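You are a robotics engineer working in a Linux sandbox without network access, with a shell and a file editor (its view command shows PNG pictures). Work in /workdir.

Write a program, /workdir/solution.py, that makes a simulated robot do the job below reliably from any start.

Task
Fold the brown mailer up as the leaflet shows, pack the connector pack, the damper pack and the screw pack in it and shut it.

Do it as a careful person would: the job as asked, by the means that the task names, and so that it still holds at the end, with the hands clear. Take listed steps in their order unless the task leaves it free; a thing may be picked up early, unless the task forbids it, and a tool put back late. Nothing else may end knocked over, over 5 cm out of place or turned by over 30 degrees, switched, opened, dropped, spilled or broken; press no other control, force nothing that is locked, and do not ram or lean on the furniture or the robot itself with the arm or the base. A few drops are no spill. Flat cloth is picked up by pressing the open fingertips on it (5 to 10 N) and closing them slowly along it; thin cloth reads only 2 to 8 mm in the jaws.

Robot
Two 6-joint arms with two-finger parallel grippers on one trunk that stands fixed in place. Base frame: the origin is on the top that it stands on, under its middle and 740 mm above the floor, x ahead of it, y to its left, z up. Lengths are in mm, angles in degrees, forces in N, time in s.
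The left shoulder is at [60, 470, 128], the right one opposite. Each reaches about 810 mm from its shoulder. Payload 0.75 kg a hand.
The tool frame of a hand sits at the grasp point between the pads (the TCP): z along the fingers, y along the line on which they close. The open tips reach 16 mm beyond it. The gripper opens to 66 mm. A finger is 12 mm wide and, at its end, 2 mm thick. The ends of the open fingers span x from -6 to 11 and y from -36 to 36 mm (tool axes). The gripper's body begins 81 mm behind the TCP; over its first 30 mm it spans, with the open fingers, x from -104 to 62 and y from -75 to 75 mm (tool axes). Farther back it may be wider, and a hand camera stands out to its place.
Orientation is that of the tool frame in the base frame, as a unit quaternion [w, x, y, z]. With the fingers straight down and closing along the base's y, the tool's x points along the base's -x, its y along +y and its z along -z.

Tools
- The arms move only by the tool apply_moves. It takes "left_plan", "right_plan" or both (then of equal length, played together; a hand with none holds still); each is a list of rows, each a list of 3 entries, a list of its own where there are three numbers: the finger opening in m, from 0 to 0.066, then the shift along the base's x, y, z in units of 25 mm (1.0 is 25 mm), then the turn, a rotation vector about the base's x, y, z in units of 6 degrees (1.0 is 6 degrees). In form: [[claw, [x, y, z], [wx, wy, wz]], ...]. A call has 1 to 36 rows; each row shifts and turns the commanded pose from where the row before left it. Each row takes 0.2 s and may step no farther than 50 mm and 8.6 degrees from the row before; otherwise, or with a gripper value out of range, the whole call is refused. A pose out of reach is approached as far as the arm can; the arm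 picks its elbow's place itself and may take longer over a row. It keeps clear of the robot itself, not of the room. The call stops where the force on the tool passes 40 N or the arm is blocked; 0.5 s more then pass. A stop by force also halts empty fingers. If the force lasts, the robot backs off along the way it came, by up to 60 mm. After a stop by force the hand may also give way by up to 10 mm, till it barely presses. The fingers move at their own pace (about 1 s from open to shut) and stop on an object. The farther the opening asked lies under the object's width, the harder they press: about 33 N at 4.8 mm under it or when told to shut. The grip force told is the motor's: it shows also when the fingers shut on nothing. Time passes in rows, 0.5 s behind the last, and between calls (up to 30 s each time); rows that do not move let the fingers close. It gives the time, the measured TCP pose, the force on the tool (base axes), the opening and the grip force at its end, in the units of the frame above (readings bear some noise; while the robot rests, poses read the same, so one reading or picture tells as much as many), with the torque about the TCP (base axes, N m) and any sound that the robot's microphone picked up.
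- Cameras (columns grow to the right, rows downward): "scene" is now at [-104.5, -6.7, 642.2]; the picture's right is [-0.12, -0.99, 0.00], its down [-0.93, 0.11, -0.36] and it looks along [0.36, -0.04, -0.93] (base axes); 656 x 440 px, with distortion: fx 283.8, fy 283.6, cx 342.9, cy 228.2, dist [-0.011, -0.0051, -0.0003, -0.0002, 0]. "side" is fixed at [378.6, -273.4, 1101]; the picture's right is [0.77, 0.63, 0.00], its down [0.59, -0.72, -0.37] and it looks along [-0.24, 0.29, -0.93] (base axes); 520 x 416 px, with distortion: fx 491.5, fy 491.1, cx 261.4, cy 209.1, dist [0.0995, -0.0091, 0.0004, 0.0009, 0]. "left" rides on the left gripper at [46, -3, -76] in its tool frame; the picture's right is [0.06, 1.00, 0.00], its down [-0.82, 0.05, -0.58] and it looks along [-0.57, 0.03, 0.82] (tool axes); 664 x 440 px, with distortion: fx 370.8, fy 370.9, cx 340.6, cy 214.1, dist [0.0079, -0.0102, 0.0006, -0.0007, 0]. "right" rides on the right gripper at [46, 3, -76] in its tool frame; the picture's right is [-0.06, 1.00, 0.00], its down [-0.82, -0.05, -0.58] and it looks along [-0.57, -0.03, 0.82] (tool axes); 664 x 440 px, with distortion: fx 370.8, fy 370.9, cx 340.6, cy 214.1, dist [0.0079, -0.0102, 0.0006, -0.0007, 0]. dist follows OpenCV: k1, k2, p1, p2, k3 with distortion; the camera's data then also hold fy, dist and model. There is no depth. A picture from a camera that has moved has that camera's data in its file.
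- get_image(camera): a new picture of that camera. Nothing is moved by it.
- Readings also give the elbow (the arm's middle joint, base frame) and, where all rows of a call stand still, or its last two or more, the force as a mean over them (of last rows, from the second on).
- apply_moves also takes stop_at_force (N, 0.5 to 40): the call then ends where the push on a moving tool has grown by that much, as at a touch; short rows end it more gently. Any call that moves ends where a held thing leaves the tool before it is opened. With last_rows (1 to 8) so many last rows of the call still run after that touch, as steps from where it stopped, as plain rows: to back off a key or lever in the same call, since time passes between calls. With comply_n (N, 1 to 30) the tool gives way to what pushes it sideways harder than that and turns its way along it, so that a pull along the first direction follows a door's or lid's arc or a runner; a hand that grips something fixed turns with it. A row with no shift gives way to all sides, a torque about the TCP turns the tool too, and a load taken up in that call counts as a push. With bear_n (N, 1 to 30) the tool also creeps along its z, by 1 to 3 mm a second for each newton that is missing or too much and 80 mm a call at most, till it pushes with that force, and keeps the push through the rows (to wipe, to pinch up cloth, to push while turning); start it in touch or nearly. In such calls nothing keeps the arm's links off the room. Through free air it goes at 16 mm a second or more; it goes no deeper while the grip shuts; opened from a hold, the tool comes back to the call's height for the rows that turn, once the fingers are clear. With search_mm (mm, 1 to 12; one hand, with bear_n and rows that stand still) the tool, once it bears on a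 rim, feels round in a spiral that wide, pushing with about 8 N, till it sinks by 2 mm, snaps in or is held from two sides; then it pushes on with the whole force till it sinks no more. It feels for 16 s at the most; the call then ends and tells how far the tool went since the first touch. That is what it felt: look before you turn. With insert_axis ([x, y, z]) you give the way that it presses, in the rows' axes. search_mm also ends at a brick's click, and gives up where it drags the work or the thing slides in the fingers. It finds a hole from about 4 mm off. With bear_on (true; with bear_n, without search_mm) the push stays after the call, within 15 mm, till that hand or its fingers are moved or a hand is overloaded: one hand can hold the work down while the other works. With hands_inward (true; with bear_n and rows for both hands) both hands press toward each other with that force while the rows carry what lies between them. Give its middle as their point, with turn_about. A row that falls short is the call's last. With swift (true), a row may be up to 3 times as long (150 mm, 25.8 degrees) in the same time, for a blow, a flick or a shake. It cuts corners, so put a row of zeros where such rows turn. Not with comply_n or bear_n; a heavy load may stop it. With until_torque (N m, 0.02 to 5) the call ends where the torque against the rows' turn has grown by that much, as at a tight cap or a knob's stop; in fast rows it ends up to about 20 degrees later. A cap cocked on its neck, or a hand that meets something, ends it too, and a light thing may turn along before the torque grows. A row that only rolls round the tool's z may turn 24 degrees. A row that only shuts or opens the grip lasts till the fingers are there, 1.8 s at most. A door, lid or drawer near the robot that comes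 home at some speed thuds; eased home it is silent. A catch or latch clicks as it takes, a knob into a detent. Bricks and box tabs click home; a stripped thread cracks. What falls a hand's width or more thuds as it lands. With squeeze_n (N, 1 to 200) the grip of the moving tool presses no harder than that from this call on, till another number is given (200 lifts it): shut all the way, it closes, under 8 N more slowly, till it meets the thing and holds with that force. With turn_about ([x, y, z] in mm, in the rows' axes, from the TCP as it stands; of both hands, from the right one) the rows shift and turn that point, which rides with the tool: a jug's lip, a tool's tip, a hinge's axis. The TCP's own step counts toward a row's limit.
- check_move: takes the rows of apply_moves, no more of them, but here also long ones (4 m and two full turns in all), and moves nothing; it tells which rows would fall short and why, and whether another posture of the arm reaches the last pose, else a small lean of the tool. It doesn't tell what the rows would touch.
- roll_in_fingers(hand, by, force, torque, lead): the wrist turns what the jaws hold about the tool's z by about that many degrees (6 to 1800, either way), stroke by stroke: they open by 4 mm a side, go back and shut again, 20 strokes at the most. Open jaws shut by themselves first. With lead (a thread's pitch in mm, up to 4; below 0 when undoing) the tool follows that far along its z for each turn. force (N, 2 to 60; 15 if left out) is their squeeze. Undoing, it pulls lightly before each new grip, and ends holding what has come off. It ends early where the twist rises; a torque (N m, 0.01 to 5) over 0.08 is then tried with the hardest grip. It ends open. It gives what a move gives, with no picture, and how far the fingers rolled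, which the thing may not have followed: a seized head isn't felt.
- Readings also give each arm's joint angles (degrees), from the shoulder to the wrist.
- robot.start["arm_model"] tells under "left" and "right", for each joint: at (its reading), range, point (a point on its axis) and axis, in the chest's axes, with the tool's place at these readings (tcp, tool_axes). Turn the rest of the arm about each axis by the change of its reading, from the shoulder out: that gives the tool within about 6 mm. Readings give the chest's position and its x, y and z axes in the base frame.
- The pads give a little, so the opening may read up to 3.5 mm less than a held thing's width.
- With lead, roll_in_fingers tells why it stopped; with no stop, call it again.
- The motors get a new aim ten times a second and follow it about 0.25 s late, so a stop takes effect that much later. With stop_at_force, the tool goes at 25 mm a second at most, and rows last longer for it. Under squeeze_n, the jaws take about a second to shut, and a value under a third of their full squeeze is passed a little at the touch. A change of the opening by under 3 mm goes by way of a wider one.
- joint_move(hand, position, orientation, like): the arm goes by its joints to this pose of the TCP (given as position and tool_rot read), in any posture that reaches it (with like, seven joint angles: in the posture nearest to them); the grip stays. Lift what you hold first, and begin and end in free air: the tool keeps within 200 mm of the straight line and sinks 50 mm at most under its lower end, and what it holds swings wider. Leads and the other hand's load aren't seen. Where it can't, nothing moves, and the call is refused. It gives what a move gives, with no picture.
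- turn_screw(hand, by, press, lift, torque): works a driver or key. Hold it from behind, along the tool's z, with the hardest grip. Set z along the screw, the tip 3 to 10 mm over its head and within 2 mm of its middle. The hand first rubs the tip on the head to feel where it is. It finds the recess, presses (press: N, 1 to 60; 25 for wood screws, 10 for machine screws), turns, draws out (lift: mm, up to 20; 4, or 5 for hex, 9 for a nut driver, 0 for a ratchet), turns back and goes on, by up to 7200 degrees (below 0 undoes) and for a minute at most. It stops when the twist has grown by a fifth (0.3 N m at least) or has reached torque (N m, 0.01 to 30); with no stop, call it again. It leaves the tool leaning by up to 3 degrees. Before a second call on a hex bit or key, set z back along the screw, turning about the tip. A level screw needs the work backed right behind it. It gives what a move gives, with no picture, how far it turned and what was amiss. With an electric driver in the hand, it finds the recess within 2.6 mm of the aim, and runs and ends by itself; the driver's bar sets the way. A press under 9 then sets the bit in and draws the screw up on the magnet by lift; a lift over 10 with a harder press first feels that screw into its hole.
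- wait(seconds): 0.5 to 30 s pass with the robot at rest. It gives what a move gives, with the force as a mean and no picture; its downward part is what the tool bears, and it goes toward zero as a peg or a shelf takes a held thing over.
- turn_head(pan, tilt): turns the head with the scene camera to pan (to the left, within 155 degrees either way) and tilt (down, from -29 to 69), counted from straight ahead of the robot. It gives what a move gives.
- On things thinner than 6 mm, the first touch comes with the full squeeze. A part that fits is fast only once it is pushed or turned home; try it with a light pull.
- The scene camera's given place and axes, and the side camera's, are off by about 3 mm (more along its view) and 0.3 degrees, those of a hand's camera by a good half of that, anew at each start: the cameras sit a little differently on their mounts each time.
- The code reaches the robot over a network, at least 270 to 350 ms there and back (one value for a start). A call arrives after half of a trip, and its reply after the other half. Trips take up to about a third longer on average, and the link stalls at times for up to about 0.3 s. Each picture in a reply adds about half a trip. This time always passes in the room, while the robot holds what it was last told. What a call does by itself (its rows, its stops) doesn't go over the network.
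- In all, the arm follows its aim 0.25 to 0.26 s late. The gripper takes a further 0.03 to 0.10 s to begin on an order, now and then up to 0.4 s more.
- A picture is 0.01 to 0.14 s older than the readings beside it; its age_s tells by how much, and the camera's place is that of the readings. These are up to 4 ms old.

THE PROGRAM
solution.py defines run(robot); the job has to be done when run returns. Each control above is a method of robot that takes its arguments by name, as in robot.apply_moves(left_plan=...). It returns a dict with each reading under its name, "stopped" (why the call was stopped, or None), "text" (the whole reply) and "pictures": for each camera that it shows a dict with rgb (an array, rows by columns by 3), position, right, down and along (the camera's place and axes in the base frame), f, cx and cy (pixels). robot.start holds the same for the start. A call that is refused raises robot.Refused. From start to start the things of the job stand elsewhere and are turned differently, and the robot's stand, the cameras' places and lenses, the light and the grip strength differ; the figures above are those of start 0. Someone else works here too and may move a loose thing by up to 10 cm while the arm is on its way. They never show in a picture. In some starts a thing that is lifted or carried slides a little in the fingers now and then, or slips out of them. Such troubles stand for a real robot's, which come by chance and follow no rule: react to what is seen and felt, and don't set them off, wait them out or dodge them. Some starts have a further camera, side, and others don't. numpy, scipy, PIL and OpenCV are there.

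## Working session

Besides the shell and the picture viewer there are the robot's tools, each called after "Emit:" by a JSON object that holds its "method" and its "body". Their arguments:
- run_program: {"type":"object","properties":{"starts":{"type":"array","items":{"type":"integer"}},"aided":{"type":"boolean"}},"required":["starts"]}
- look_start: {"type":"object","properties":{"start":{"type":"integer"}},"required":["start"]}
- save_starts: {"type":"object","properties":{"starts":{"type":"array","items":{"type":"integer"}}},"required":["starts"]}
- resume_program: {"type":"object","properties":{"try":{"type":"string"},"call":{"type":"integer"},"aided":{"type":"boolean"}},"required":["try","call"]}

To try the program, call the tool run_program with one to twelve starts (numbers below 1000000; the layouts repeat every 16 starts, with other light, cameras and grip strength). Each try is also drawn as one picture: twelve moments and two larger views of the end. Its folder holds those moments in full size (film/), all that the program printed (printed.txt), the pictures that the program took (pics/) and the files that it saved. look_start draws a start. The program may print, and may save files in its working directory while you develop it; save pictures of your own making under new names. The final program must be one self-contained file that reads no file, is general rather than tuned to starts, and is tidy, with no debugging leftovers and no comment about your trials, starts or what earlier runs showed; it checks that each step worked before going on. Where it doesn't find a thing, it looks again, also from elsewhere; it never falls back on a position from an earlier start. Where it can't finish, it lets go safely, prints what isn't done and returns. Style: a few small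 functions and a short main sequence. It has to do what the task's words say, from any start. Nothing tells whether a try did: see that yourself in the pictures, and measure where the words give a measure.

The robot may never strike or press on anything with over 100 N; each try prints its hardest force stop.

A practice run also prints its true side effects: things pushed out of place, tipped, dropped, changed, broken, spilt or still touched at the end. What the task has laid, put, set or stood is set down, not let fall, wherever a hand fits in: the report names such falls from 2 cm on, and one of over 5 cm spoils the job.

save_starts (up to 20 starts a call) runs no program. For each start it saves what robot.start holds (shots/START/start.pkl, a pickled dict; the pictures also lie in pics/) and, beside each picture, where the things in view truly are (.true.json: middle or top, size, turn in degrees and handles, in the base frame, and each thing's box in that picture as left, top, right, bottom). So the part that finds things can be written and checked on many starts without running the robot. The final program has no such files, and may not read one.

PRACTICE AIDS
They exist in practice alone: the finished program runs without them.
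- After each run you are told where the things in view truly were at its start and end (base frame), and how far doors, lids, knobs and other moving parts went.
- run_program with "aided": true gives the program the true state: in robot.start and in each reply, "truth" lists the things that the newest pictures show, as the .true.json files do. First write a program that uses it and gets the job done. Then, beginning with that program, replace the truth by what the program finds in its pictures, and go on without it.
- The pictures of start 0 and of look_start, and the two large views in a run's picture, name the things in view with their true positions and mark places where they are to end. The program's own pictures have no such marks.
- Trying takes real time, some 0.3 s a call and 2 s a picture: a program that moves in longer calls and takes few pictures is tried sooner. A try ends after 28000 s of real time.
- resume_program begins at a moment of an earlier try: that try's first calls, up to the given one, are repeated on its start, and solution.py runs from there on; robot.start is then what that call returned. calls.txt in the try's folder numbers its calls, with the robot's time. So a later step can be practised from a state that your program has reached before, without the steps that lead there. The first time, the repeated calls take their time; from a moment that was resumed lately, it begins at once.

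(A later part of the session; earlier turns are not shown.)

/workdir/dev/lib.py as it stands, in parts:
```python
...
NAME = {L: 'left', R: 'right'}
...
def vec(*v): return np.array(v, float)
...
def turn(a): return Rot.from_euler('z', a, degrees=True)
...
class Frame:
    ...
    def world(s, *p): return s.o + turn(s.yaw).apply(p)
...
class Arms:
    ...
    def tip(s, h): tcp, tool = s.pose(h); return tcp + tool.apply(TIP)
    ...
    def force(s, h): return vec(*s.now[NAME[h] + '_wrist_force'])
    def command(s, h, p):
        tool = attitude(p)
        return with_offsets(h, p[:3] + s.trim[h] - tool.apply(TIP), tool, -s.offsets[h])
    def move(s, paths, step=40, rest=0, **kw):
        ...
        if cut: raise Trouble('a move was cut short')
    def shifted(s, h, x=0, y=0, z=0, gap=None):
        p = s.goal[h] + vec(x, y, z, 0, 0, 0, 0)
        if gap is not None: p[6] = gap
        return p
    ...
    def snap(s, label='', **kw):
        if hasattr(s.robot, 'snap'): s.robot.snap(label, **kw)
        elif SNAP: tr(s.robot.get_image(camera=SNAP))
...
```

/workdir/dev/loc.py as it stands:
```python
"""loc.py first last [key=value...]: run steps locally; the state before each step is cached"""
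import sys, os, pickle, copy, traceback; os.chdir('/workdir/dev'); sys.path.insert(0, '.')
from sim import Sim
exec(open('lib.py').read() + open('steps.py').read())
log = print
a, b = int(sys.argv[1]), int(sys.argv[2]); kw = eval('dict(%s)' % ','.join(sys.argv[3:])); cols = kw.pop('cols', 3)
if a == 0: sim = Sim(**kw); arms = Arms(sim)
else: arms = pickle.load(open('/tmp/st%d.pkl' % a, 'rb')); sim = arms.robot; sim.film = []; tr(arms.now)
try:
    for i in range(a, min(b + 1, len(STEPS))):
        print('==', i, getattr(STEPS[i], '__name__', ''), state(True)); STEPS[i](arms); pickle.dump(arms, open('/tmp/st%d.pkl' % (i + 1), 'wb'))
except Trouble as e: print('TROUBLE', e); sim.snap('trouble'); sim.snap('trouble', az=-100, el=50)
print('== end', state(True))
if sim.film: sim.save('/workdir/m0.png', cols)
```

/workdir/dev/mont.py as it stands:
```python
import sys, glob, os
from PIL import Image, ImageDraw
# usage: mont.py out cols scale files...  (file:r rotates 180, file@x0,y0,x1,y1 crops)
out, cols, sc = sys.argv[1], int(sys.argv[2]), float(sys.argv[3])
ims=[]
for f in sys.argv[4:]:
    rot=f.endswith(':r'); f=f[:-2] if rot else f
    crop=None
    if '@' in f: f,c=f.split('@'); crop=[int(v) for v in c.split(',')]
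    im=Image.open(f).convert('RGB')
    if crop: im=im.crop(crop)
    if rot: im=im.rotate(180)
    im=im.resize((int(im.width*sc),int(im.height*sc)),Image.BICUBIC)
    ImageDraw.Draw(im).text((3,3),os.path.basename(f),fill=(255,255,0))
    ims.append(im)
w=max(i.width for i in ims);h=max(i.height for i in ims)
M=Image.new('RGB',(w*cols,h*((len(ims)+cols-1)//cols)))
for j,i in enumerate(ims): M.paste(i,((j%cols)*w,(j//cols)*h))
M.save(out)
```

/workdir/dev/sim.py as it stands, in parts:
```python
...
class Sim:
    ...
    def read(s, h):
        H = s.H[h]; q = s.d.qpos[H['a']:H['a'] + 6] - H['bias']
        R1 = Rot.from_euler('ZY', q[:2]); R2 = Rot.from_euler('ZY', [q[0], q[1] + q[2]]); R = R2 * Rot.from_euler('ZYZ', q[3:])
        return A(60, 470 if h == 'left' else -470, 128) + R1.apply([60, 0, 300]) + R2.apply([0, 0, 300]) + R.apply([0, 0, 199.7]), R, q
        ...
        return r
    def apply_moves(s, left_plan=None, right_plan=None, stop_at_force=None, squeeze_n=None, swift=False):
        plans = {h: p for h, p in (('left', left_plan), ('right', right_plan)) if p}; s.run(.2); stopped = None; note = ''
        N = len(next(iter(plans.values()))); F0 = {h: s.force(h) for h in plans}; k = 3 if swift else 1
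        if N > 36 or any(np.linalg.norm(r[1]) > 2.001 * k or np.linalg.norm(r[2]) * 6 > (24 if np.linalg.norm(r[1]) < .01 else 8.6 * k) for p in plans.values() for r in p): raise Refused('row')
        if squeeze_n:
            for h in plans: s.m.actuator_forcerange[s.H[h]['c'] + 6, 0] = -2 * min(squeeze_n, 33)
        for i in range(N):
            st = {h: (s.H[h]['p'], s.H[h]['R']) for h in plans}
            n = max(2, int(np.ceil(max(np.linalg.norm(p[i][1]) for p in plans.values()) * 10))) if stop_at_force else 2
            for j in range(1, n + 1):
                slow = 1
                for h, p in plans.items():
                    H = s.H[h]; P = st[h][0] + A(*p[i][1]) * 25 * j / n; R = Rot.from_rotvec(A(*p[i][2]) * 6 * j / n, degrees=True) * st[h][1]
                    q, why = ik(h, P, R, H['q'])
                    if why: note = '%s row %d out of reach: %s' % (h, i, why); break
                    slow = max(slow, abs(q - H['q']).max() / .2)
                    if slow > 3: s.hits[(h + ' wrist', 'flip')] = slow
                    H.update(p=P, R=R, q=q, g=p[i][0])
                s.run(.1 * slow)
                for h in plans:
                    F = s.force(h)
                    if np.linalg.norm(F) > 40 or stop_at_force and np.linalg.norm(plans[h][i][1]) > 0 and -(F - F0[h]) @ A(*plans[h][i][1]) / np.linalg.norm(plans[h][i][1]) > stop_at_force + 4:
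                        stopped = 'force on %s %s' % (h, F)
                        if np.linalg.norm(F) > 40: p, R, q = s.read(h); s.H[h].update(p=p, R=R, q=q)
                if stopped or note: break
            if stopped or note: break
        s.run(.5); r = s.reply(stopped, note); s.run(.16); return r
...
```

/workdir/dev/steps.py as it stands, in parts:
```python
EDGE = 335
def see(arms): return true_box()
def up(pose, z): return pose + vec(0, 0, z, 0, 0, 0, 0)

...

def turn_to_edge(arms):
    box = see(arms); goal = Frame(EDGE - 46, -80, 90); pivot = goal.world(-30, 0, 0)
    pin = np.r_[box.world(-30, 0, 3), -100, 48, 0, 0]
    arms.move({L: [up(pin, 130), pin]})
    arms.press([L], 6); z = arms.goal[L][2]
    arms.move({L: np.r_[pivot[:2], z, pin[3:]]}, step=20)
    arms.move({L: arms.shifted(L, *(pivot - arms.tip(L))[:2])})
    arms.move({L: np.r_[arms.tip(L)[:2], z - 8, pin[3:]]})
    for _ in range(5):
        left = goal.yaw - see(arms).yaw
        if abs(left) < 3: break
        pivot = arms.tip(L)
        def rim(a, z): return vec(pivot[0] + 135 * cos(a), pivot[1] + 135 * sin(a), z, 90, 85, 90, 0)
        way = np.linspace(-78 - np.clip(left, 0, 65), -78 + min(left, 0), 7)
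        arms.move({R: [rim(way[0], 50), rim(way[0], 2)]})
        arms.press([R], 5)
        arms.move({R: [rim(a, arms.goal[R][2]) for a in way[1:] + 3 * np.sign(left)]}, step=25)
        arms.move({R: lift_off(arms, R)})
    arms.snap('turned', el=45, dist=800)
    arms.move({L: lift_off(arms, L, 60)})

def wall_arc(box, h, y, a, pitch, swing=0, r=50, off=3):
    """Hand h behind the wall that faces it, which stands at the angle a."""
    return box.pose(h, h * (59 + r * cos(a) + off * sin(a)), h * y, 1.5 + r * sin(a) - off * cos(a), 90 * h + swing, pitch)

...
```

```bash
cd /workdir; cat dev/vis.py; cat /tmp/cal.py; cat /tmp/cal2.py; cat dev/show.sh
```

```text
def blank():
    """name: (parent, point on the crease, its axis, outline), all on the flat blank."""
    def both(half): return half + [(x, -y) for x, y in half[::-1]]
    panels = {'base': (None, None, None, both([(-59.2, 98.2), (59.2, 98.2)])),
              'front': ('base', (59.2, 0), (0, -1), both([(59.2, 95), (121.5, 95), (121.5, 11), (114, 8), (110.5, 1)])),
              'back': ('base', (-59.2, 0), (0, 1), both([(-122, 95), (-59.2, 95)])),
              'lid': ('back', (-122, 0), (0, 1), both([(-235, 87), (-122, 87)])),
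              'tuck': ('lid', (-235, 0), (0, 1), both([(-291, 62), (-285, 75), (-272, 81), (-235, 81)]))}
    ear = [(61.1, 95), (61.1, 149), (104, 149), (118, 124), (119, 95)]
    for h in NAME:
        for name, parent, y, outline in (
                ('front ear', 'front', 95, ear), ('back ear', 'back', 95, [(-x, y) for x, y in ear[::-1]]),
                ('outer', 'base', 98.2, [(-60, 98.2), (-60, 161.4), (60, 161.4), (60, 98.2)]),
                ('top', ('outer', h), 161.4, [(-56, 161.4), (-56, 168.2), (56, 168.2), (56, 161.4)]),
                ('inner', ('top', h), 168.2, [(-56, 168.2), (-53, 229.5), (53, 229.5), (56, 168.2)]),
                ('wing', 'lid', 87, [(-229, 87), (-210, 140), (-172, 140), (-152, 130), (-135, 113), (-126, 97), (-125, 87)])):
            panels[name, h] = (parent, (0, h * y), (h, 0), [(x, h * y) for x, y in outline[::h]])
    return panels
PANELS = blank()
SLOTS = [[(a, c), (b, c), (b, d), (a, d)] for a, b in ((19, 43.5), (-43.5, -19)) for c, d in ((88.7, 94.3), (-94.3, -88.7))]

def folded(angles):
    """Each panel's turn and shift in the box frame."""
    place = {'base': (Rot.identity(), vec(0, 0, 1.5))}
    for name, (parent, at, axis, _) in PANELS.items():
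        if parent:
            r, t = place[parent]; at = vec(*at, 0)
            bent = r * Rot.from_rotvec(vec(*axis, 0) * angles.get(name, 0), degrees=True)
            place[name] = (bent, t + r.apply(at) - bent.apply(at))
    return place

class View:
    def __init__(s, pic):
        s.rgb = np.asarray(pic['rgb'], np.float32); s.at = vec(*pic['position'])
        s.axes = np.array([pic['right'], pic['down'], pic['along']], float)
        s.focal, s.middle = vec(pic['f'], pic.get('fy', pic['f'])), vec(pic['cx'], pic['cy'])
        s.dist = vec(*pic.get('dist', [0] * 5))
    def pixels(s, points):
        p = (points - s.at) @ s.axes.T
        x, y = np.moveaxis(np.clip(p[..., :2] / np.maximum(p[..., 2:], 5), -1.7, 1.7), -1, 0)
        k1, k2, p1, p2, k3 = s.dist; r = np.minimum(x * x + y * y, 2.5); k = 1 + k1 * r + k2 * r * r + k3 * r ** 3
        return np.stack([x * k + 2 * p1 * x * y + p2 * (r + 2 * x * x), y * k + p1 * (r + 2 * y * y) + 2 * p2 * x * y], -1) * s.focal + s.middle
    def shows(s, px, margin=2):
        return np.all((px > margin) & (px < vec(*s.rgb.shape[1::-1]) - 1 - margin), -1)

def sample(image, px):
    px = np.asarray(px, np.float32)
    return cv2.remap(image, px.reshape(len(px), -1, 2), None, cv2.INTER_LINEAR, borderMode=cv2.BORDER_REPLICATE).reshape(px.shape[:-1] + image.shape[2:])

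def along(outline, gap=5):
    """Points along a clockwise outline and the outward normals there."""
    pts, out = [], []
    for a, b in zip(outline, outline[1:] + outline[:1]):
        a, d = vec(*a, 0), vec(*b, 0) - vec(*a, 0); n = max(1, int(np.linalg.norm(d) / gap))
        pts += [a + d * (i + .5) / n for i in range(n)]; out += [vec(-d[1], d[0], 0) / np.linalg.norm(d)] * n
    return np.array(pts), np.array(out)
import os,sys; os.chdir('/workdir/dev')
exec(open('lib.py').read()+open('vis.py').read())
from scipy.optimize import least_squares
P,N=[np.vstack(x) for x in zip(*[along(p[3]) for p in PANELS.values()])]
keep=np.array([not any(cv2.pointPolygonTest(np.float32(q[3]),tuple((p+k*n)[:2]),False)>=0 for q in PANELS.values() for k in (1,5)) for p,n in zip(P,N)])
P,N=P[keep],N[keep]; n0=len(P)
for sl in SLOTS:
    p,n=along(sl,4); P=np.vstack([P,p]); N=np.vstack([N,n])
P[:,2]=3
def fit(v,box,tip,R0,cam=True):
    G=cv2.GaussianBlur(v.rgb[...,0]-.6*v.rgb[...,2],(0,0),.8); x=np.zeros(6)
    dark=cv2.dilate(cv2.morphologyEx((v.rgb.max(2)<75).astype('uint8'),cv2.MORPH_OPEN,np.ones((11,11))),np.ones((11,11))).astype('float32')
    W=turn(box.yaw).apply(P)+box.o; T=turn(box.yaw).apply(np.cross(N,[0,0,1])); NW=turn(box.yaw).apply(N)
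    def mv(x,W): return Rot.from_rotvec(x[3:],degrees=True).inv().apply(W-tip-x[:3])+tip
    for rad in ((40,30,20,12,8,5,3,3) if cam else (8,5,3,3)):
        px=v.pixels(mv(x,W)); t=v.pixels(mv(x,W+T))-px; n=np.c_[t[:,1],-t[:,0]]; n/=np.linalg.norm(n,axis=1)[:,None]+1e-9; n*=np.sign(((v.pixels(mv(x,W+NW))-px)*n).sum(1))[:,None]
        k=np.arange(-rad,rad+.1,.5); pr=sample(G,px[:,None]+n[:,None]*k[:,None]); g=pr[:,:-4]-pr[:,4:]; i=g.argmax(1); hit=px+n*k[i+2][:,None]
        ok=v.shows(px)&v.shows(hit)&(g.max(1)>12)&(sample(dark,hit)<.1)&(sample(dark,px)<.1)&((np.arange(len(P))<n0)|(rad<9))
        f=lambda x: np.r_[((v.pixels(mv(x,W[ok]))-hit[ok])*n[ok]).sum(1),x/vec(5,5,5,3,3,3)*rad/4]
        r=least_squares(f,x,loss='cauchy',f_scale=rad/4); x=r.x
    im=v.rgb[...,::-1].astype('uint8').copy()
    for p in v.pixels(mv(x,W[ok])): cv2.circle(im,tuple(np.round(p).astype(int)),2,(0,0,255),-1)
    return x,ok.sum(),np.median(abs(r.fun)),im
ims=[]
for run in sys.argv[1:]:
    out,m=pickle.load(open('../runs/%s/cal.pkl'%run,'rb')); box=Frame(*m['centre'][:2],m['yaw']-90); print(run)
    print('scene',fit(View(out[0][1]),box,box.o,None,False)[:3])
    for hh in (1,-1):
      for h,pic,now,p in out[1:]:
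        if h!=hh: continue
        R0=Rot.from_quat(np.roll(now[NAME[h]+'_tool_rot'],-1)); tip=vec(*now[NAME[h]+'_position'])+R0.apply(TIP)
        x,n,e,im=fit(View(pic),box,tip,R0); ims.append(cv2.resize(im,None,fx=.33,fy=.33,interpolation=cv2.INTER_AREA))
        print(NAME[h][0],'w',x[:3],x[3:],'tool',R0.inv().apply(x[:3]),R0.inv().apply(x[3:]),n,'%.1f'%e,np.round(now[NAME[h]+'_joint angles'][4:]))
cv2.imwrite('../m0.png',np.vstack([np.hstack(ims[i:i+6]) for i in range(0,18,6)]))
src=open('/tmp/cal.py').read(); exec(src[:src.index('ims=[]')])
def fk(h,q):
    R1=Rot.from_euler('ZY',q[:2],degrees=True); R2=Rot.from_euler('ZY',[q[0],q[1]+q[2]],degrees=True); Rr=R2*Rot.from_euler('ZYZ',q[3:],degrees=True)
    return vec(60,470*h,128)+R1.apply([60,0,300])+R2.apply([0,0,300])+Rr.apply(TIP+[0,0,199.7]),Rr
for run in sys.argv[1:]:
    out,m=pickle.load(open('../runs/%s/cal.pkl'%run,'rb')); box=Frame(*m['centre'][:2],m['yaw']-90); print(run)
    D=[]
    for h,pic,now,p in out[1:]:
        R0=Rot.from_quat(np.roll(now[NAME[h]+'_tool_rot'],-1)); tip=vec(*now[NAME[h]+'_position'])+R0.apply(TIP)
        q=np.delete(now[NAME[h]+'_joint angles'],2)*vec(-h,1,1,-h,1,-h)
        D.append((h,q,tip,R0,fit(View(pic),box,tip,R0)[0]))
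    print('fk check',np.abs([fk(h,q)[0]-t for h,q,t,_,_ in D]).max(0))
    def res(x):
        r=[]
        for h,q,tip,R0,e in D:
            o=x[3:15] if h>0 else x[15:]
            p0,r0=fk(h,q); p1,r1=fk(h,q+o[:6]); p1=p1+r1.apply(o[6:9]); r1=r1*Rot.from_rotvec(o[9:],degrees=True)
            p1=box.o+turn(x[2]).apply(p1-box.o)+vec(*x[:2],0); r1=turn(x[2])*r1
            r.append(np.r_[p1-p0-e[:3],((r1*r0.inv()).as_rotvec(degrees=True)-e[3:])*4])
        return np.r_[np.ravel(r),x/np.r_[.4,.4,.4,np.tile([3]*6+[2]*3+[.3]*3,2)]*.5]
    r=least_squares(res,np.zeros(27)); print(r.x[:3],'\n',r.x[3:15],'\n',r.x[15:]); E=r.fun[:132].reshape(-1,6); print('rms',np.sqrt((E**2).mean(0)),'max',abs(E).max(0))
print(np.hstack([E[0::2],E[1::2]]))
#!/bin/bash
# show.sh [cols] [scale] [pattern]
cd /workdir; D=$(ls -dt runs/* | head -1); echo $D; cat $D/log.txt | cut -c1-250; python3 dev/mont.py m0.png ${1:-3} ${2:-0.8} $(ls $D/pics/*.png | grep -v /000_ | grep "${3:-.}")
```

View /workdir/start0/pics/000_scene.png

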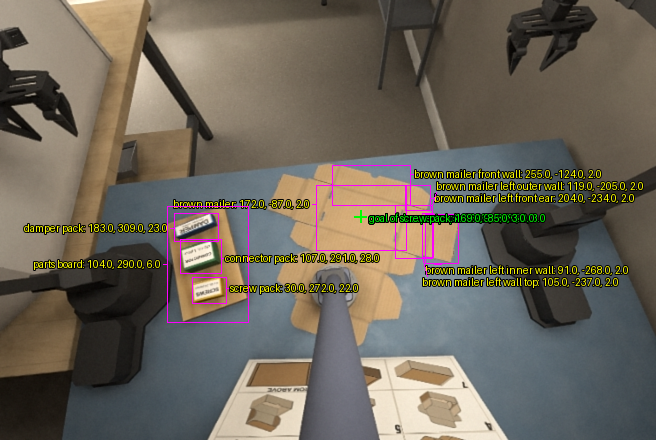

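View /workdir/start0/pics/000_side.png

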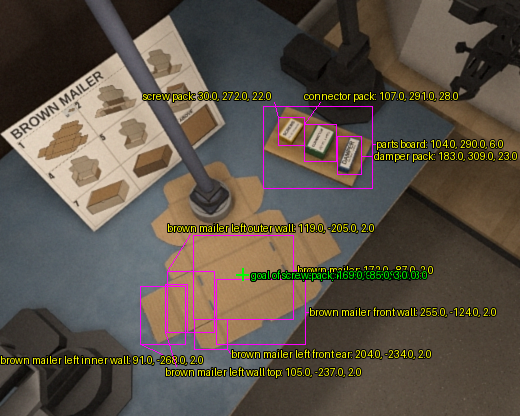

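```bash
cd /workdir; python3 - <<'E'
s=open('dev/sim.py').read()
s=s.replace("squeeze_n=None, swift=False):","squeeze_n=None, swift=False, bear_n=None):")
s=s.replace("""                    H = s.H[h]; P = st[h][0]""","""                    if bear_n:
                        z = s.H[h]['R'].apply([0, 0, 1]); st[h] = (st[h][0] + z * np.clip((bear_n + 2 + s.force(h) @ z) * .2, -4, 1.6), st[h][1])
                    H = s.H[h]; P = st[h][0]""")
open('dev/sim.py','w').write(s)
s=open('dev/loc.py').read()
s=s.replace("if a == 0: sim","if a == 0 or kw: sim")
open('dev/loc.py','w').write(s)
s=open('dev/lib.py').read()
s=s.replace("    def shifted(s","""    def resync(s, *hands):
        for h in hands:
            s.goal[h] = np.r_[s.tip(h), s.goal[h][3:]]; s.trim[h] = np.zeros(3); s.sent[h] = s.command(h, s.goal[h])
    def shifted(s""")
open('dev/lib.py','w').write(s)
s=open('dev/steps.py').read()
a=s.index('def turn_to_edge'); b=s.index('def wall_arc')
s=s[:a]+'''def slide(arms, box, goal):
    """Both hands press on the flat blank and slide it."""
    frames = [Frame(*p) for p in np.linspace([*box.o[:2], box.yaw], [*goal.o[:2], goal.yaw], 9)]
    line = turn(-.7 * (goal.yaw - box.yaw) - box.yaw).apply([0, 80, 0])
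    way = {h: [np.r_[f.world(*(vec(-25, 0, 3) + h * line)), -90 * h, 75, -90 * h, 0] for f in frames] for h in NAME}
    arms.move({h: [up(way[h][0], 60), up(way[h][0], 8)] for h in NAME})
    arms.move({h: way[h][0] for h in NAME}, rest=4, bear_n=4)
    arms.move({h: way[h][1:] for h in NAME}, step=12, bear_n=4)
    arms.move({h: [arms.shifted(h, z=z) for z in (15, 45)] for h in NAME})
    arms.resync(L, R)

def turn_to_edge(arms):
    goal = Frame(EDGE - 46, -90, 90)
    for limit in (15, 55, 55, 55, 55, 55):
        box = see(arms)
        if abs(goal.yaw - box.yaw) < 4 and all(abs(goal.o - box.o) < (7, 25, 1)): break
        slide(arms, box, Frame(*goal.o[:2], box.yaw + np.clip(goal.yaw - box.yaw, -limit, limit)))
    arms.snap('turned', el=45, dist=800)

'''+s[b:]
open('dev/steps.py','w').write(s)
E
time python3 dev/loc.py 0 2
```

```text
== 0 turn_to_edge box=165,-93,1/-15/0
4 l(-28 79 16) e(3 -1 5) F(1 0 1) g0 r(-17 -78 15) e(2 1 4) F(3 -1 2) g0 | 
6 l(-28 78 4) e(2 -2 1) F(2 2 5) g0 r(-17 -77 4) e(2 2 1) F(3 0 3) g0 | 
10 l(-26 74 4) e(-16 -9 1) F(-7 3 7) g0 r(5 -70 4) e(-11 4 1) F(-9 -3 9) g0 | box=261,-95,1/-5/0
11 l(-13 82 35) e(-3 -2 -13) F(-1 -1 -2) g0 r(13 -73 40) e(-2 1 -8) F(0 1 -2) g0 | 
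13 l(21 65 22) e(2 -2 11) F(-1 -1 2) g0 r(-64 -66 19) e(5 1 8) F(2 -1 2) g0 | 
15 l(23 64 4) e(3 -3 1) F(-1 2 5) g0 r(-65 -64 4) e(5 3 1) F(1 -4 9) g0 | 
19 l(9 63 4) e(28 2 1) F(5 3 7) g0 r(-13 -83 4) e(-11 7 1) F(-9 -1 7) g0 | box=281,-95,1/11/0
20 l(-11 64 34) e(3 -3 -14) F(0 1 -1) g0 r(0 -91 41) e(0 2 -7) F(-1 1 -2) g0 | box=277,-95,1/12/0
22 l(35 48 22) e(-1 -3 11) F(-1 -1 2) g0 r(-82 -52 19) e(5 0 8) F(2 -1 2) g0 | 
24 l(36 47 4) e(0 -4 1) F(0 2 4) g0 r(-81 -50 4) e(5 2 1) F(2 -4 8) g0 | 
28 l(31 50 4) e(26 0 1) F(5 2 6) g0 r(-20 -93 4) e(-8 2 1) F(-9 -3 8) g0 | box=274,-95,1/24/0
29 l(10 56 35) e(0 -4 -13) F(0 1 -1) g0 r(-9 -98 42) e(0 2 -6) F(0 1 -2) g0 | box=270,-95,1/24/0
31 l(44 35 22) e(-1 -3 11) F(-1 -1 1) g0 r(-91 -39 19) e(5 0 8) F(2 -2 2) g0 | 
33 l(45 33 4) e(1 -4 1) F(-1 3 3) g0 r(-91 -37 4) e(5 2 1) F(2 -2 4) g0 | 
37 l(42 36 4) e(24 -2 1) F(6 1 5) g0 r(-40 -90 4) e(-3 3 1) F(-6 -1 4) g0 | box=277,-94,1/40/0
39 l(25 48 35) e(0 -4 -13) F(0 0 -1) g0 r(-36 -95 43) e(0 2 -5) F(-1 1 -2) g0 | box=273,-94,1/40/0
40 l(50 19 22) e(-1 -3 11) F(-1 -1 2) g0 r(-98 -24 19) e(5 0 8) F(1 -1 3) g0 | 
42 l(50 17 4) e(0 -4 1) F(-1 3 5) g0 r(-97 -22 4) e(5 2 1) F(2 -2 2) g0 | 
46 l(48 20 4) e(27 -2 1) F(5 1 6) g0 r(-65 -78 4) e(-4 4 1) F(-6 -1 4) g0 | box=283,-90,1/53/0
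48 l(33 36 33) e(0 -4 -15) F(1 0 -2) g0 r(-63 -85 42) e(0 1 -6) F(-1 1 -3) g0 | box=278,-90,2/54/0
49 l(51 14 22) e(-1 -3 11) F(-1 -1 1) g0 r(-101 -19 19) e(5 0 8) F(1 -1 3) g0 | 
51 l(51 12 4) e(1 -4 1) F(0 1 3) g0 r(-99 -18 4) e(5 2 1) F(1 -3 6) g0 | box=278,-90,1/54/0
54 l(50 14 4) e(23 -2 1) F(5 0 5) g0 r(-83 -57 4) e(-4 4 1) F(-6 0 4) g0 | box=287,-90,1/63/0
55 l(40 30 35) e(0 -4 -13) F(1 0 -1) g0 r(-83 -64 42) e(0 1 -6) F(-1 1 -2) g0 | box=283,-89,2/64/0
== 1 raise_front_wall box=283,-89,2/64/0
   !! joints {-1: array([  50.7,    7.6,  138.2,  136.6,   13.7, -146.9]), 1: array([-36.2,  85.4,  17.7, -76.6, 101.8, 105.8])}
   !! left row 18 out of reach: far
60 r(-33 -35 56) e(5 -5 52) F(5 0 1) g0 l(148 -77 65) e(27 36 86) F(-11 7 0) g0 | box=283,-89,1/64/0
TROUBLE a move was cut short
== end box=283,-89,1/64/0
real	0m9.785s
user	0m9.676s
sys	0m0.085s
```

View /workdir/m0.png

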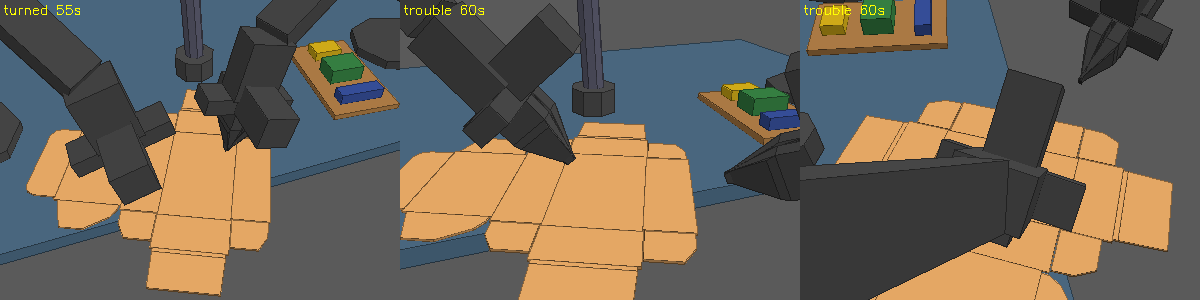

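```bash
cd /workdir; time python3 dev/loc.py 1 2 'box=(289,-90,90)' cols=4
```

```text
== 1 raise_front_wall box=289,-90,1/90/0
   !! HIT left rail/table 4.0
6 r(-29 -30 8) e(2 1 4) F(0 -1 2) g0 l(111 -77 -18) e(9 7 3) F(3 7 3) g0 | 
   !! HIT left rail/table 3.8
7 r(-29 -30 7) e(3 2 8) F(0 -4 9) g0 | box=290,-89,1/90/0
   !! HIT left rail/table 3.6
8 r(-29 -30 7) e(3 3 12) F(0 -6 13) g0 | box=290,-88,1/90/0
   !! HIT left rail/table 3.6
9 r(-29 -30 7) e(3 3 13) F(0 -6 14) g0 | 
   !! HIT left rail/table 2.0
10 r(-28 -31 7) e(4 4 15) F(-1 -7 15) g0 | 
   !! HIT left rail/table 3.0
13 l(68 -76 39) e(12 12 -8) F(1 6 -2) g0 | fw=85 box=291,-87,1/89/0
15 l(92 -31 38) e(7 4 -2) F(3 2 -2) g0 | fw=56
17 l(32 -33 38) e(8 9 -1) F(-2 10 2) g0 | Lfe=-14 Rfe=-14 fw=128
19 l(16 -34 16) e(8 5 7) F(-2 9 5) g0 | Lfe=-49 Rfe=-49 fw=168 box=291,-88,1/89/0
20 l(15 -34 13) e(8 4 9) F(-1 6 7) g0 | Lfe=-52 Rfe=-52 fw=172
21 l(13 -34 10) e(8 2 10) F(0 5 6) g0 | Lfe=-55 Rfe=-55 fw=176
22 l(13 -34 7) e(9 2 12) F(1 6 9) g0 | Lfe=-58 Rfe=-58 fw=180
23 l(12 -35 7) e(9 1 14) F(1 6 10) g0 | Lfe=-59 Rfe=-59
24 l(11 -34 7) e(9 0 16) F(0 6 10) g0 | box=292,-88,1/89/0
25 l(11 -34 7) e(9 0 18) F(0 7 9) g0 | Lfe=-60 Rfe=-60
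26 l(10 -34 7) e(9 -1 20) F(-1 7 13) g0 | 
== 2 raise_back_wall Lfe=-60 Rfe=-60 fw=180 box=292,-88,1/89/0
   !! HIT right rail/table 29.8
30 r(-305 -91 -16) e(27 -40 5) F(29 -29 9) g0 | box=292,-89,1/89/0
   !! force on right [ 28.9 -28.8  -0.6] | HIT right rail/table 29.6
31 r(-305 -92 -14) e(23 -280 -221) F(-1 0 2) g0 | 
TROUBLE a move was cut short
== end Lfe=-60 Rfe=-60 fw=180 box=292,-89,1/89/0
real	0m5.205s
user	0m5.070s
sys	0m0.124s
```

View /workdir/m0.png

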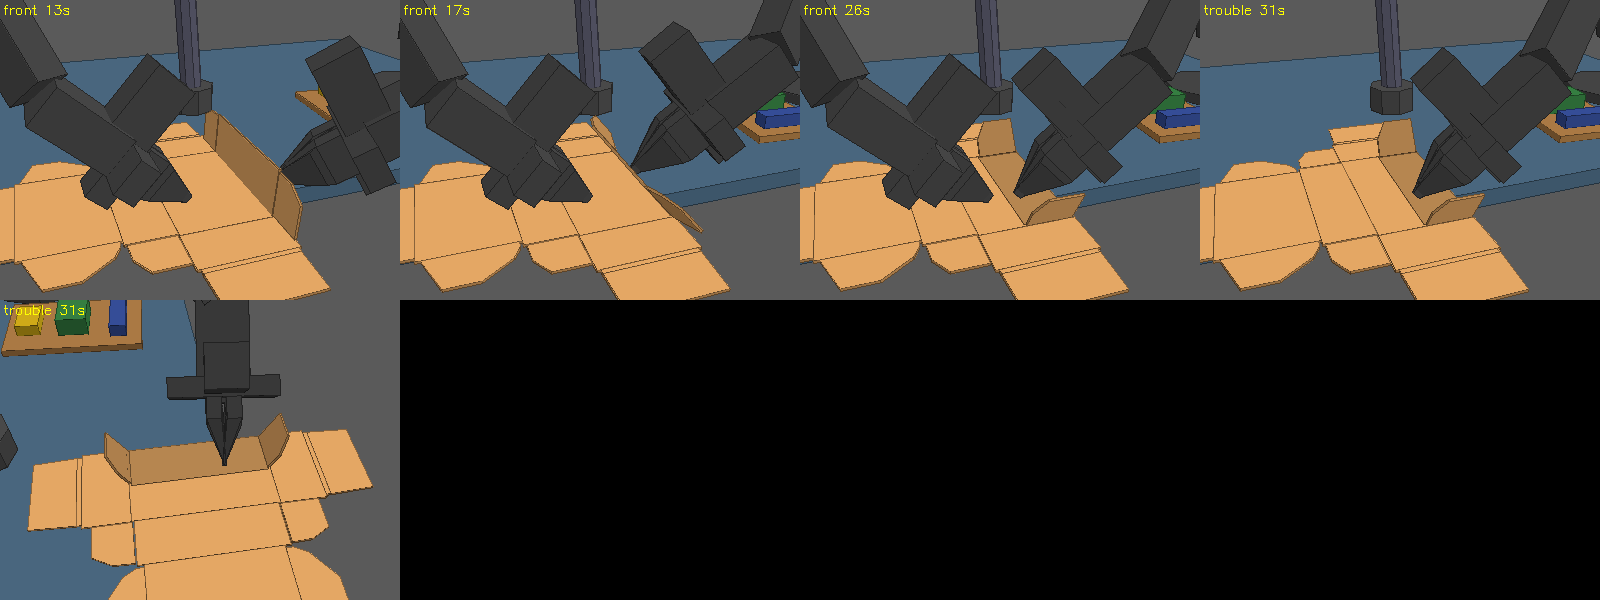

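```bash
cd /workdir; for r in 010 011 012 013; do echo == $r; tail -n 22 runs/${r}_start6/log.txt | cut -c1-170; done; cat shots/0/pics/000_scene.true.json | head -c 2500
```

```text
== 010
t168.6 r tip [279.4 -73.9  12.4] err [ 17.4  -9.3 -13.5] r2.4 F [ 6.8 -0.2 -1.5] g 0.0
   TRUE ([226.0, -35.0, 2.0], -25.0, 0) Lbe=1 Lfe=1 fw=78
  left F [-4.7  2.   9.2] [229.    9.1   6.9]
t171.4 r tip [337.6 -80.5  30.4] err [ 1.  -0.  -6.8] r2.1 F [-2.2 -1.9 -0.3] g 0.0
   TRUE ([225.0, -35.0, 2.0], -26.0, 0) Lbe=1 Lfe=1 Llw=1 fw=44
t175.7 r tip [302.5 -84.    6. ] err [ 47.7 -21.9  -0.7] r5.2 F [ 11.6 -10.8   4.2] g 0.0
   TRUE ([209.0, -25.0, 2.0], -32.0, 0) Lbe=1 Lfe=1 Llw=1 fw=6
  left F [-6.2  7.  12.4] [227.7   9.7   7. ]
t179.3 r tip [333.  -79.3  36.5] err [ 0.6  0.3 -5.3] r2.1 F [-3.2 -1.7  0.3] g 0.0
   TRUE ([205.0, -23.0, 2.0], -34.0, 0) Lbe=1 Lfe=1 Llw=1 fw=25
t183.6 r tip [292.  -77.1   6.3] err [ 38.2 -15.1  12.1] r3.6 F [  6.1 -19.4  24.3] g 0.0
   TRUE ([203.0, -21.0, 2.0], -35.0, 0) Lbe=1 Lfe=1 Llw=1
  left F [-3.9  5.3 11.3] [227.6   9.8   6.7]
t187.9 r tip [329.7 -78.1  38.2] err [ 0.1  1.  -6.1] r2.2 F [-1.8 -1.3 -0.3] g 0.0
   TRUE ([202.0, -21.0, 2.0], -35.0, 0) Lbe=1 Lfe=1 fw=14
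t192.2 r tip [259.1 -60.7   7.4] err [ 6.1  1.8 13. ] r2.2 F [ -3.  -11.3  24.9] g 0.0
   TRUE ([202.0, -21.0, 2.0], -35.0, 0) Lbe=1 Lfe=1
  left F [-4.6  3.5 10. ] [227.5   9.5   6.7]
   TRUE ([202.0, -21.0, 2.0], -35.0, 0) Lbe=1 Lfe=1
t207.3 r tip [330.  -78.7  38.5] err [ 0.4  0.4 -5.8] r2.2 F [-2.4 -1.9  0.6] g 0.0
   TRUE ([202.0, -21.0, 2.0], -35.0, 0) Lbe=1 Lfe=1 fw=12
   TRUE ([203.0, -21.0, 2.0], -35.0, 0) Lfe=1 fw=12
== 011
103.7 [252.0, -39.0, 2.0] 78.0 0 r [ 49.6 -12.5  45. ] [ 7.9  0.6 -0.8] [18.3 -8.1 -7.4] l [-14.8  -8.7   7. ] [-4.1 10.5 23.5]
103.9 [252.0, -39.0, 2.0] 78.0 0 r [ 49.2 -12.6  45.1] [10.8  1.6  1.3] [ 29.4 -11.   -2.6] l [-14.8  -8.8   7. ] [-4.5 10.  23.4]
134.1 [252.0, -39.0, 2.0] 78.0 0 r [ 25.1 -12.   36.9] [ 7.2  1.  -0.6] [18.2 -7.6 -6.1] l [-14.8  -8.9   7. ] [-3.  10.6 21.9]
t142.1 r tip [350.  -69.8  35.6] err [-0.1 -0.8 -0.7] r0.9 F [-2.5 -1.9 -0.3] g 0.0
   TRUE ([252.0, -39.0, 2.0], -12.0, 0) Lbe=1 fw=69
102.1 [252.0, -39.0, 2.0] 78.0 0 r [ 52.2 -11.7  41.1] [5.7 1.9 0. ] [ 9.9 -4.8 -7.9] l [-14.7  -9.    7. ] [-2.8  9.6 22. ]
110.3 [252.0, -39.0, 2.0] 78.0 0 r [ 45.9 -12.   39.6] [4.8 2.5 0.5] [16.  -6.5 -7.2] l [-14.7  -9.1   7. ] [-2.6  8.7 21.8]
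127.8 [252.0, -39.0, 2.0] 78.0 0 r [ 32.9 -11.5  35. ] [ 6.9  2.4 -1.2] [15.4 -5.9 -7.8] l [-14.7  -9.1   7. ] [-4.8  9.2 23. ]
134.8 [252.0, -40.0, 2.0] 78.0 0 r [ 28.6 -10.6  32.1] [7.9 1.3 2.3] [21.  -7.4 -2.5] l [-14.9  -8.2   7.1] [-2.8  8.5 22.6]
138.3 [252.0, -40.0, 2.0] 78.0 0 r [ 27.  -10.7  30.5] [ 7.3 -4.8 10.7] [27.7 -9.1  5.5] l [-14.9  -8.2   7. ] [-4.2  9.  23. ]
143.0 [252.0, -40.0, 2.0] 78.0 0 r [ 25.  -10.6  28.3] [  5.9 -10.3  17.9] [ 33.4 -10.5  13.4] l [-14.9  -8.2   7. ] [-3.3  9.6 23. ]
148.0 [252.0, -40.0, 2.0] 78.0 0 r [23.7 -9.2 25.3] [  4.2 -16.3  27.4] [ 39.3 -10.6  21.1] l [-14.9  -8.2   7. ] [-2.8 10.9 22.6]
t152.5 r tip [346.7 -68.8  39.6] err [-0.5 -0.1 -0.2] r1.0 F [-3.6 -2.   0.9] g 0.0
   TRUE ([252.0, -40.0, 2.0], -12.0, 0) Lbe=1 Lfe=-17 Rfe=-17 fw=107
119.5 [252.0, -40.0, 2.0] 78.0 0 r [39.6 -9.2 36.4] [ 5.1  3.2 -0.4] [ 8.6 -2.6 -7.2] l [-14.9  -8.4   7.1] [-3.7  8.2 21.2]
131.2 [252.0, -40.0, 2.0] 78.0 0 r [32.3 -9.4 31.8] [ 6.1  3.1 -1. ] [12.7 -3.9 -6.1] l [-14.8  -8.4   7.1] [-3.5  9.1 22.3]
141.5 [252.0, -40.0, 2.0] 78.0 0 r [27.4 -9.7 27.8] [7.7 0.6 2. ] [17.7 -5.4 -2. ] l [-14.8  -8.4   7.1] [-4.  10.1 22. ]
144.6 [252.0, -40.0, 2.0] 78.0 0 r [26.2 -9.6 26.4] [ 6.4 -4.1 10.4] [24.4 -7.   6.4] l [-14.8  -8.4   7.1] [-2.9  9.  22.8]
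148.4 [252.0, -40.0, 2.0] 78.0 0 r [24.9 -9.5 24.2] [ 5.2 -9.1 19.6] [30.6 -8.5 14.6] l [-14.8  -8.4   7. ] [-2.3  9.  22.2]
t161.2 r tip [347.3 -70.3  39. ] err [ 0.2 -1.4 -0.9] r0.9 F [-1.9 -2.1  0.2] g 0.0
   TRUE ([252.0, -40.0, 2.0], -12.0, 0) Lbe=1 Lfe=-17 Rfe=-17 fw=107
   TRUE ([252.0, -40.0, 2.0], -12.0, 0) Lbe=1 Lfe=-17 Rfe=-17 fw=107
== 012
t212.8 r tip [348.8 -84.3 104.8] err [45.9  0.8 80.1] r42.0 F [ 0.3 -0.1  0.4] g 30.0
   TRUE ([250.0, -34.0, 2.0], -12.0, 0) Lbe=1 Llw=1 fw=68
t215.7 r tip [343.9 -80.9  96.4] err [45.8  3.3 71.3] r41.8 F [3.6 4.  0.5] g 0.0
   TRUE ([250.0, -34.0, 2.0], -12.0, 0) Lbe=1 Llw=1 fw=68
t217.8 l tip [360.4  76.3  17.7] err [ -1.3   6.9 -19.9] r2.4 F [ 0.5 -0.6  1.1] g 0.0
   TRUE ([244.0, -38.0, 2.0], -12.0, 0) Lbe=1 fw=65
t220.5 l tip [287.7  66.8  10.1] err [ -4.7  10.8 -27.4] r3.3 F [-0.5  0.9 -1.8] g 0.0
   TRUE ([202.0, -72.0, 2.0], -9.0, 0) Lbe=1 Lfe=2 Llw=1 fw=66
t222.7 l tip [320.4  94.8  11.9] err [ -5.7   9.6 -25.7] r2.9 F [-1.7  1.4  0.5] g 0.0
   TRUE ([202.0, -72.0, 2.0], -9.0, 0) Lbe=1 Lfe=1 fw=66
t225.4 l tip [291.6  40.1  12.9] err [ -3.7  10.6 -24.7] r2.9 F [-1.3  2.5  1.2] g 0.0
   TRUE ([192.0, -91.0, 2.0], -12.0, 0) Lbe=1 Llw=1 fw=66
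t227.7 l tip [312.1  92.7   6.9] err [ -5.8   9.1 -30.6] r3.6 F [-1.   0.  -2.3] g 0.0
   TRUE ([192.0, -91.0, 2.0], -12.0, 0) Lbe=1 fw=66
t230.3 l tip [304.2  24.1  13.5] err [ -4.3   9.7 -24.1] r2.8 F [-1.9  2.6  1.7] g 0.0
   TRUE ([192.0, -100.0, 2.0], -15.0, 0) Lbe=1 Lfe=-2 Llw=1 fw=65
t234.1 l tip [308.4  88.5   7.5] err [ -4.    7.2 -30. ] r3.4 F [ 0.6 -1.7 -1.8] g 0.0
   TRUE ([191.0, -99.0, 2.0], -14.0, 0) Lbe=1 Lfe=-1 Llw=1 fw=65
t236.9 l tip [318.8  17.1  12.1] err [ -5.4   8.8 -25.5] r2.8 F [-2.5  2.6  0.6] g 0.0
   TRUE ([191.0, -101.0, 2.0], -15.0, 0) Lbe=1 Lfe=-2 Llw=1 fw=65
t240.1 l tip [305.1  85.6   6.4] err [ -2.9   6.9 -31.1] r3.3 F [ 2.6 -2.4 -1.7] g 0.0
   TRUE ([191.0, -100.0, 2.0], -14.0, 0) Lbe=1 Lfe=-2 Llw=1 fw=65
== 013
26.2 95.1 r36 [  47.6 -131.1   38.4] [ 1.4 -8.8 11. ] [12.6 -7.5  5.5]
26.5 95.3 r36 [  47.3 -131.1   38.3] [  4.1 -13.4  15. ] [ 21.3 -13.4   7.2]
t203.2 r tip [ 278.6 -191.9   38.5] err [-1.6 -1.1  1.6] r1.1 F [-1.3 -1.8 -0.1] g 0.0
   TRUE ([251.0, -42.0, 2.0], -13.0, 0) Lbe=1 Lfe=-17 Rfe=8 Rwt=1 fw=91
7.1 89.3 r45 [  62.4 -140.4   38.8] [-0.7 -1.7  0.8] [ 0.2 -1.8  2.3]
23.2 89.5 r40 [  52.7 -135.2   38.9] [-0.6 -2.3  1.9] [ 1.1 -1.7  3.5]
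37.1 92.2 r37 [  43.  -130.7   37.4] [-2.  -3.8  2.9] [ 1.  -2.3  3.2]
40.8 93.5 r37 [  39.9 -129.    36.9] [ -2.3 -11.8   8.2] [ 5.6 -8.1  3.6]
42.6 93.5 r37 [  38.8 -128.6   36.7] [ -2.7 -18.7  15.9] [ 11.7 -15.7   4.4]
t211.3 r tip [ 275.9 -192.4   35.6] err [-1.6 -1.7 -0.9] r1.3 F [-1.  -1.1 -1. ] g 0.0
   TRUE ([251.0, -42.0, 2.0], -13.0, 0) Lbe=1 Lfe=-17 Rfe=19 Rwt=1 fw=86
24.4 85.6 r42 [  55.  -138.2   36.5] [ 2.   2.3 -0.2] [ 2.1 -0.7 -0.5]
36.7 88.3 r40 [  44.6 -134.    36.5] [ 0.6 -1.1 -1.3] [ 0.2 -2.8 -1.1]
49.7 88.2 r38 [  36.9 -127.1   39.3] [-1.  -2.4 -0.8] [ 0.1 -3.8  1.4]
64.1 89.7 r37 [  29.6 -118.7   38.1] [-2.2 -2.9 -0.8] [-0.3 -3.9  1.2]
78.0 90.5 r36 [  25.3 -109.2   37.8] [-1.2 -4.   0. ] [ 0.7 -4.2  1.6]
93.3 92.3 r35 [ 22.2 -99.1  36.5] [-1.7 -5.6  1.6] [ 1.2 -4.8  1.1]
116.9 92.5 r36 [ 21.1 -87.6  35.4] [-2.2 -5.   2. ] [ 1.3 -4.3  0.8]
129.7 86.5 r34 [ 27.5 -81.5  35.4] [ -5.  -16.    3.6] [ 2.9 -9.   1. ]
131.3 78.4 r35 [ 32.9 -79.   35.3] [ -6.  -22.2   3.9] [  6.8 -13.8  -0.5]
t224.2 r tip [ 275.5 -182.3   38.5] err [ 0.7  0.3 -0.7] r1.4 F [1.6 2.3 0.3] g 0.0
   TRUE ([255.0, -39.0, 2.0], -12.0, 0) Lbe=1 Lfe=-17 Rfe=71 fw=78
{"time_s": 0.0, "things": [{"name": "brown mailer", "centre": [172.0, -87.0, 2.0], "size": [196.0, 118.0, 3.0], "yaw": 66.0, "tilt": 0, "foot_top_z": [0.0, 3.0], "box": [316, 185, 406, 250]}, {"name": "connector pack", "centre": [107.0, 291.0, 28.0], "size": [70.0, 52.0, 32.0], "yaw": 103.0, "tilt": 0, "foot_top_z": [12.0, 44.0], "box": [180, 239, 221, 273]}, {"name": "brown mailer inside", "top": [169.0, -85.0, 3.0], "size": [152.0, 91.0], "yaw": 66.0}, {"name": "damper pack", "centre": [183.0, 309.0, 23.0], "size": [90.0, 28.0, 22.0], "yaw": 108.0, "tilt": 0, "foot_top_z": [12.0, 34.0], "box": [174, 213, 218, 241]}, {"name":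 "screw pack", "centre": [30.0, 272.0, 22.0], "size": [60.0, 40.0, 20.0], "yaw": 98.0, "tilt": 0, "foot_top_z": [12.0, 32.0], "box": [192, 277, 226, 303]}, {"name": "parts board", "centre": [104.0, 290.0, 6.0], "size": [140.0, 240.0, 12.0], "yaw": 104.0, "tilt": 0, "foot_top_z": [0.0, 12.0], "box": [167, 206, 248, 322]}, {"name": "brown mailer left front ear", "centre": [204.0, -234.0, 2.0], "handles": [[192.0, -251.0, 2.0]], "moves": "turns", "axis": [-0.91, 0.41, 0.0], "pivot": [217.0, -211.0, 2.0], "now": -0.0, "shut_open": [90.0, 0.0], "box": [405, 185, 430, 210]}, {"name": "brown mailer left inner wall", "centre": [91.0, -268.0, 2.0], "handles": [[81.0, -290.0, 2.0]], "moves": "turns", "axis": [-0.91, 0.41, 0.0], "pivot": [103.0, -240.0, 2.0], "now": 0.0, "shut_open": [90.0, 0.0], "box": [425, 214, 458, 263]}, {"name": "brown mailer left wall top", "centre": [105.0, -237.0, 2.0], "moves": "turns", "axis": [-0.91, 0.41, 0.0], "pivot": [106.0, -234.0, 2.0], "now": 0.0, "shut_open": [90.0, 0.0], "box": [422, 213, 433, 257]}, {"name": "brown mailer front wall", "centre": [255.0, -124.0, 2.0], "moves": "turns", "axis": [-0.41, -0.91, 0.0], "pivot": [226.0, -111.0, 2.0], "now": 0.0, "shut_open": [90.0, 0.0], "box": [332, 165, 410, 205]}, {"name": "brown mailer left outer wall", "centre": [119.0, -205.0, 2.0], "moves": "turns", "axis": [-0.91, 0.41, 0.0], "pivot": [132.0, -176.0, 2.0], "now": -0.0, "shut_open": [90.0, 0.0], "box": [395, 205, 432, 258]}]}
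```

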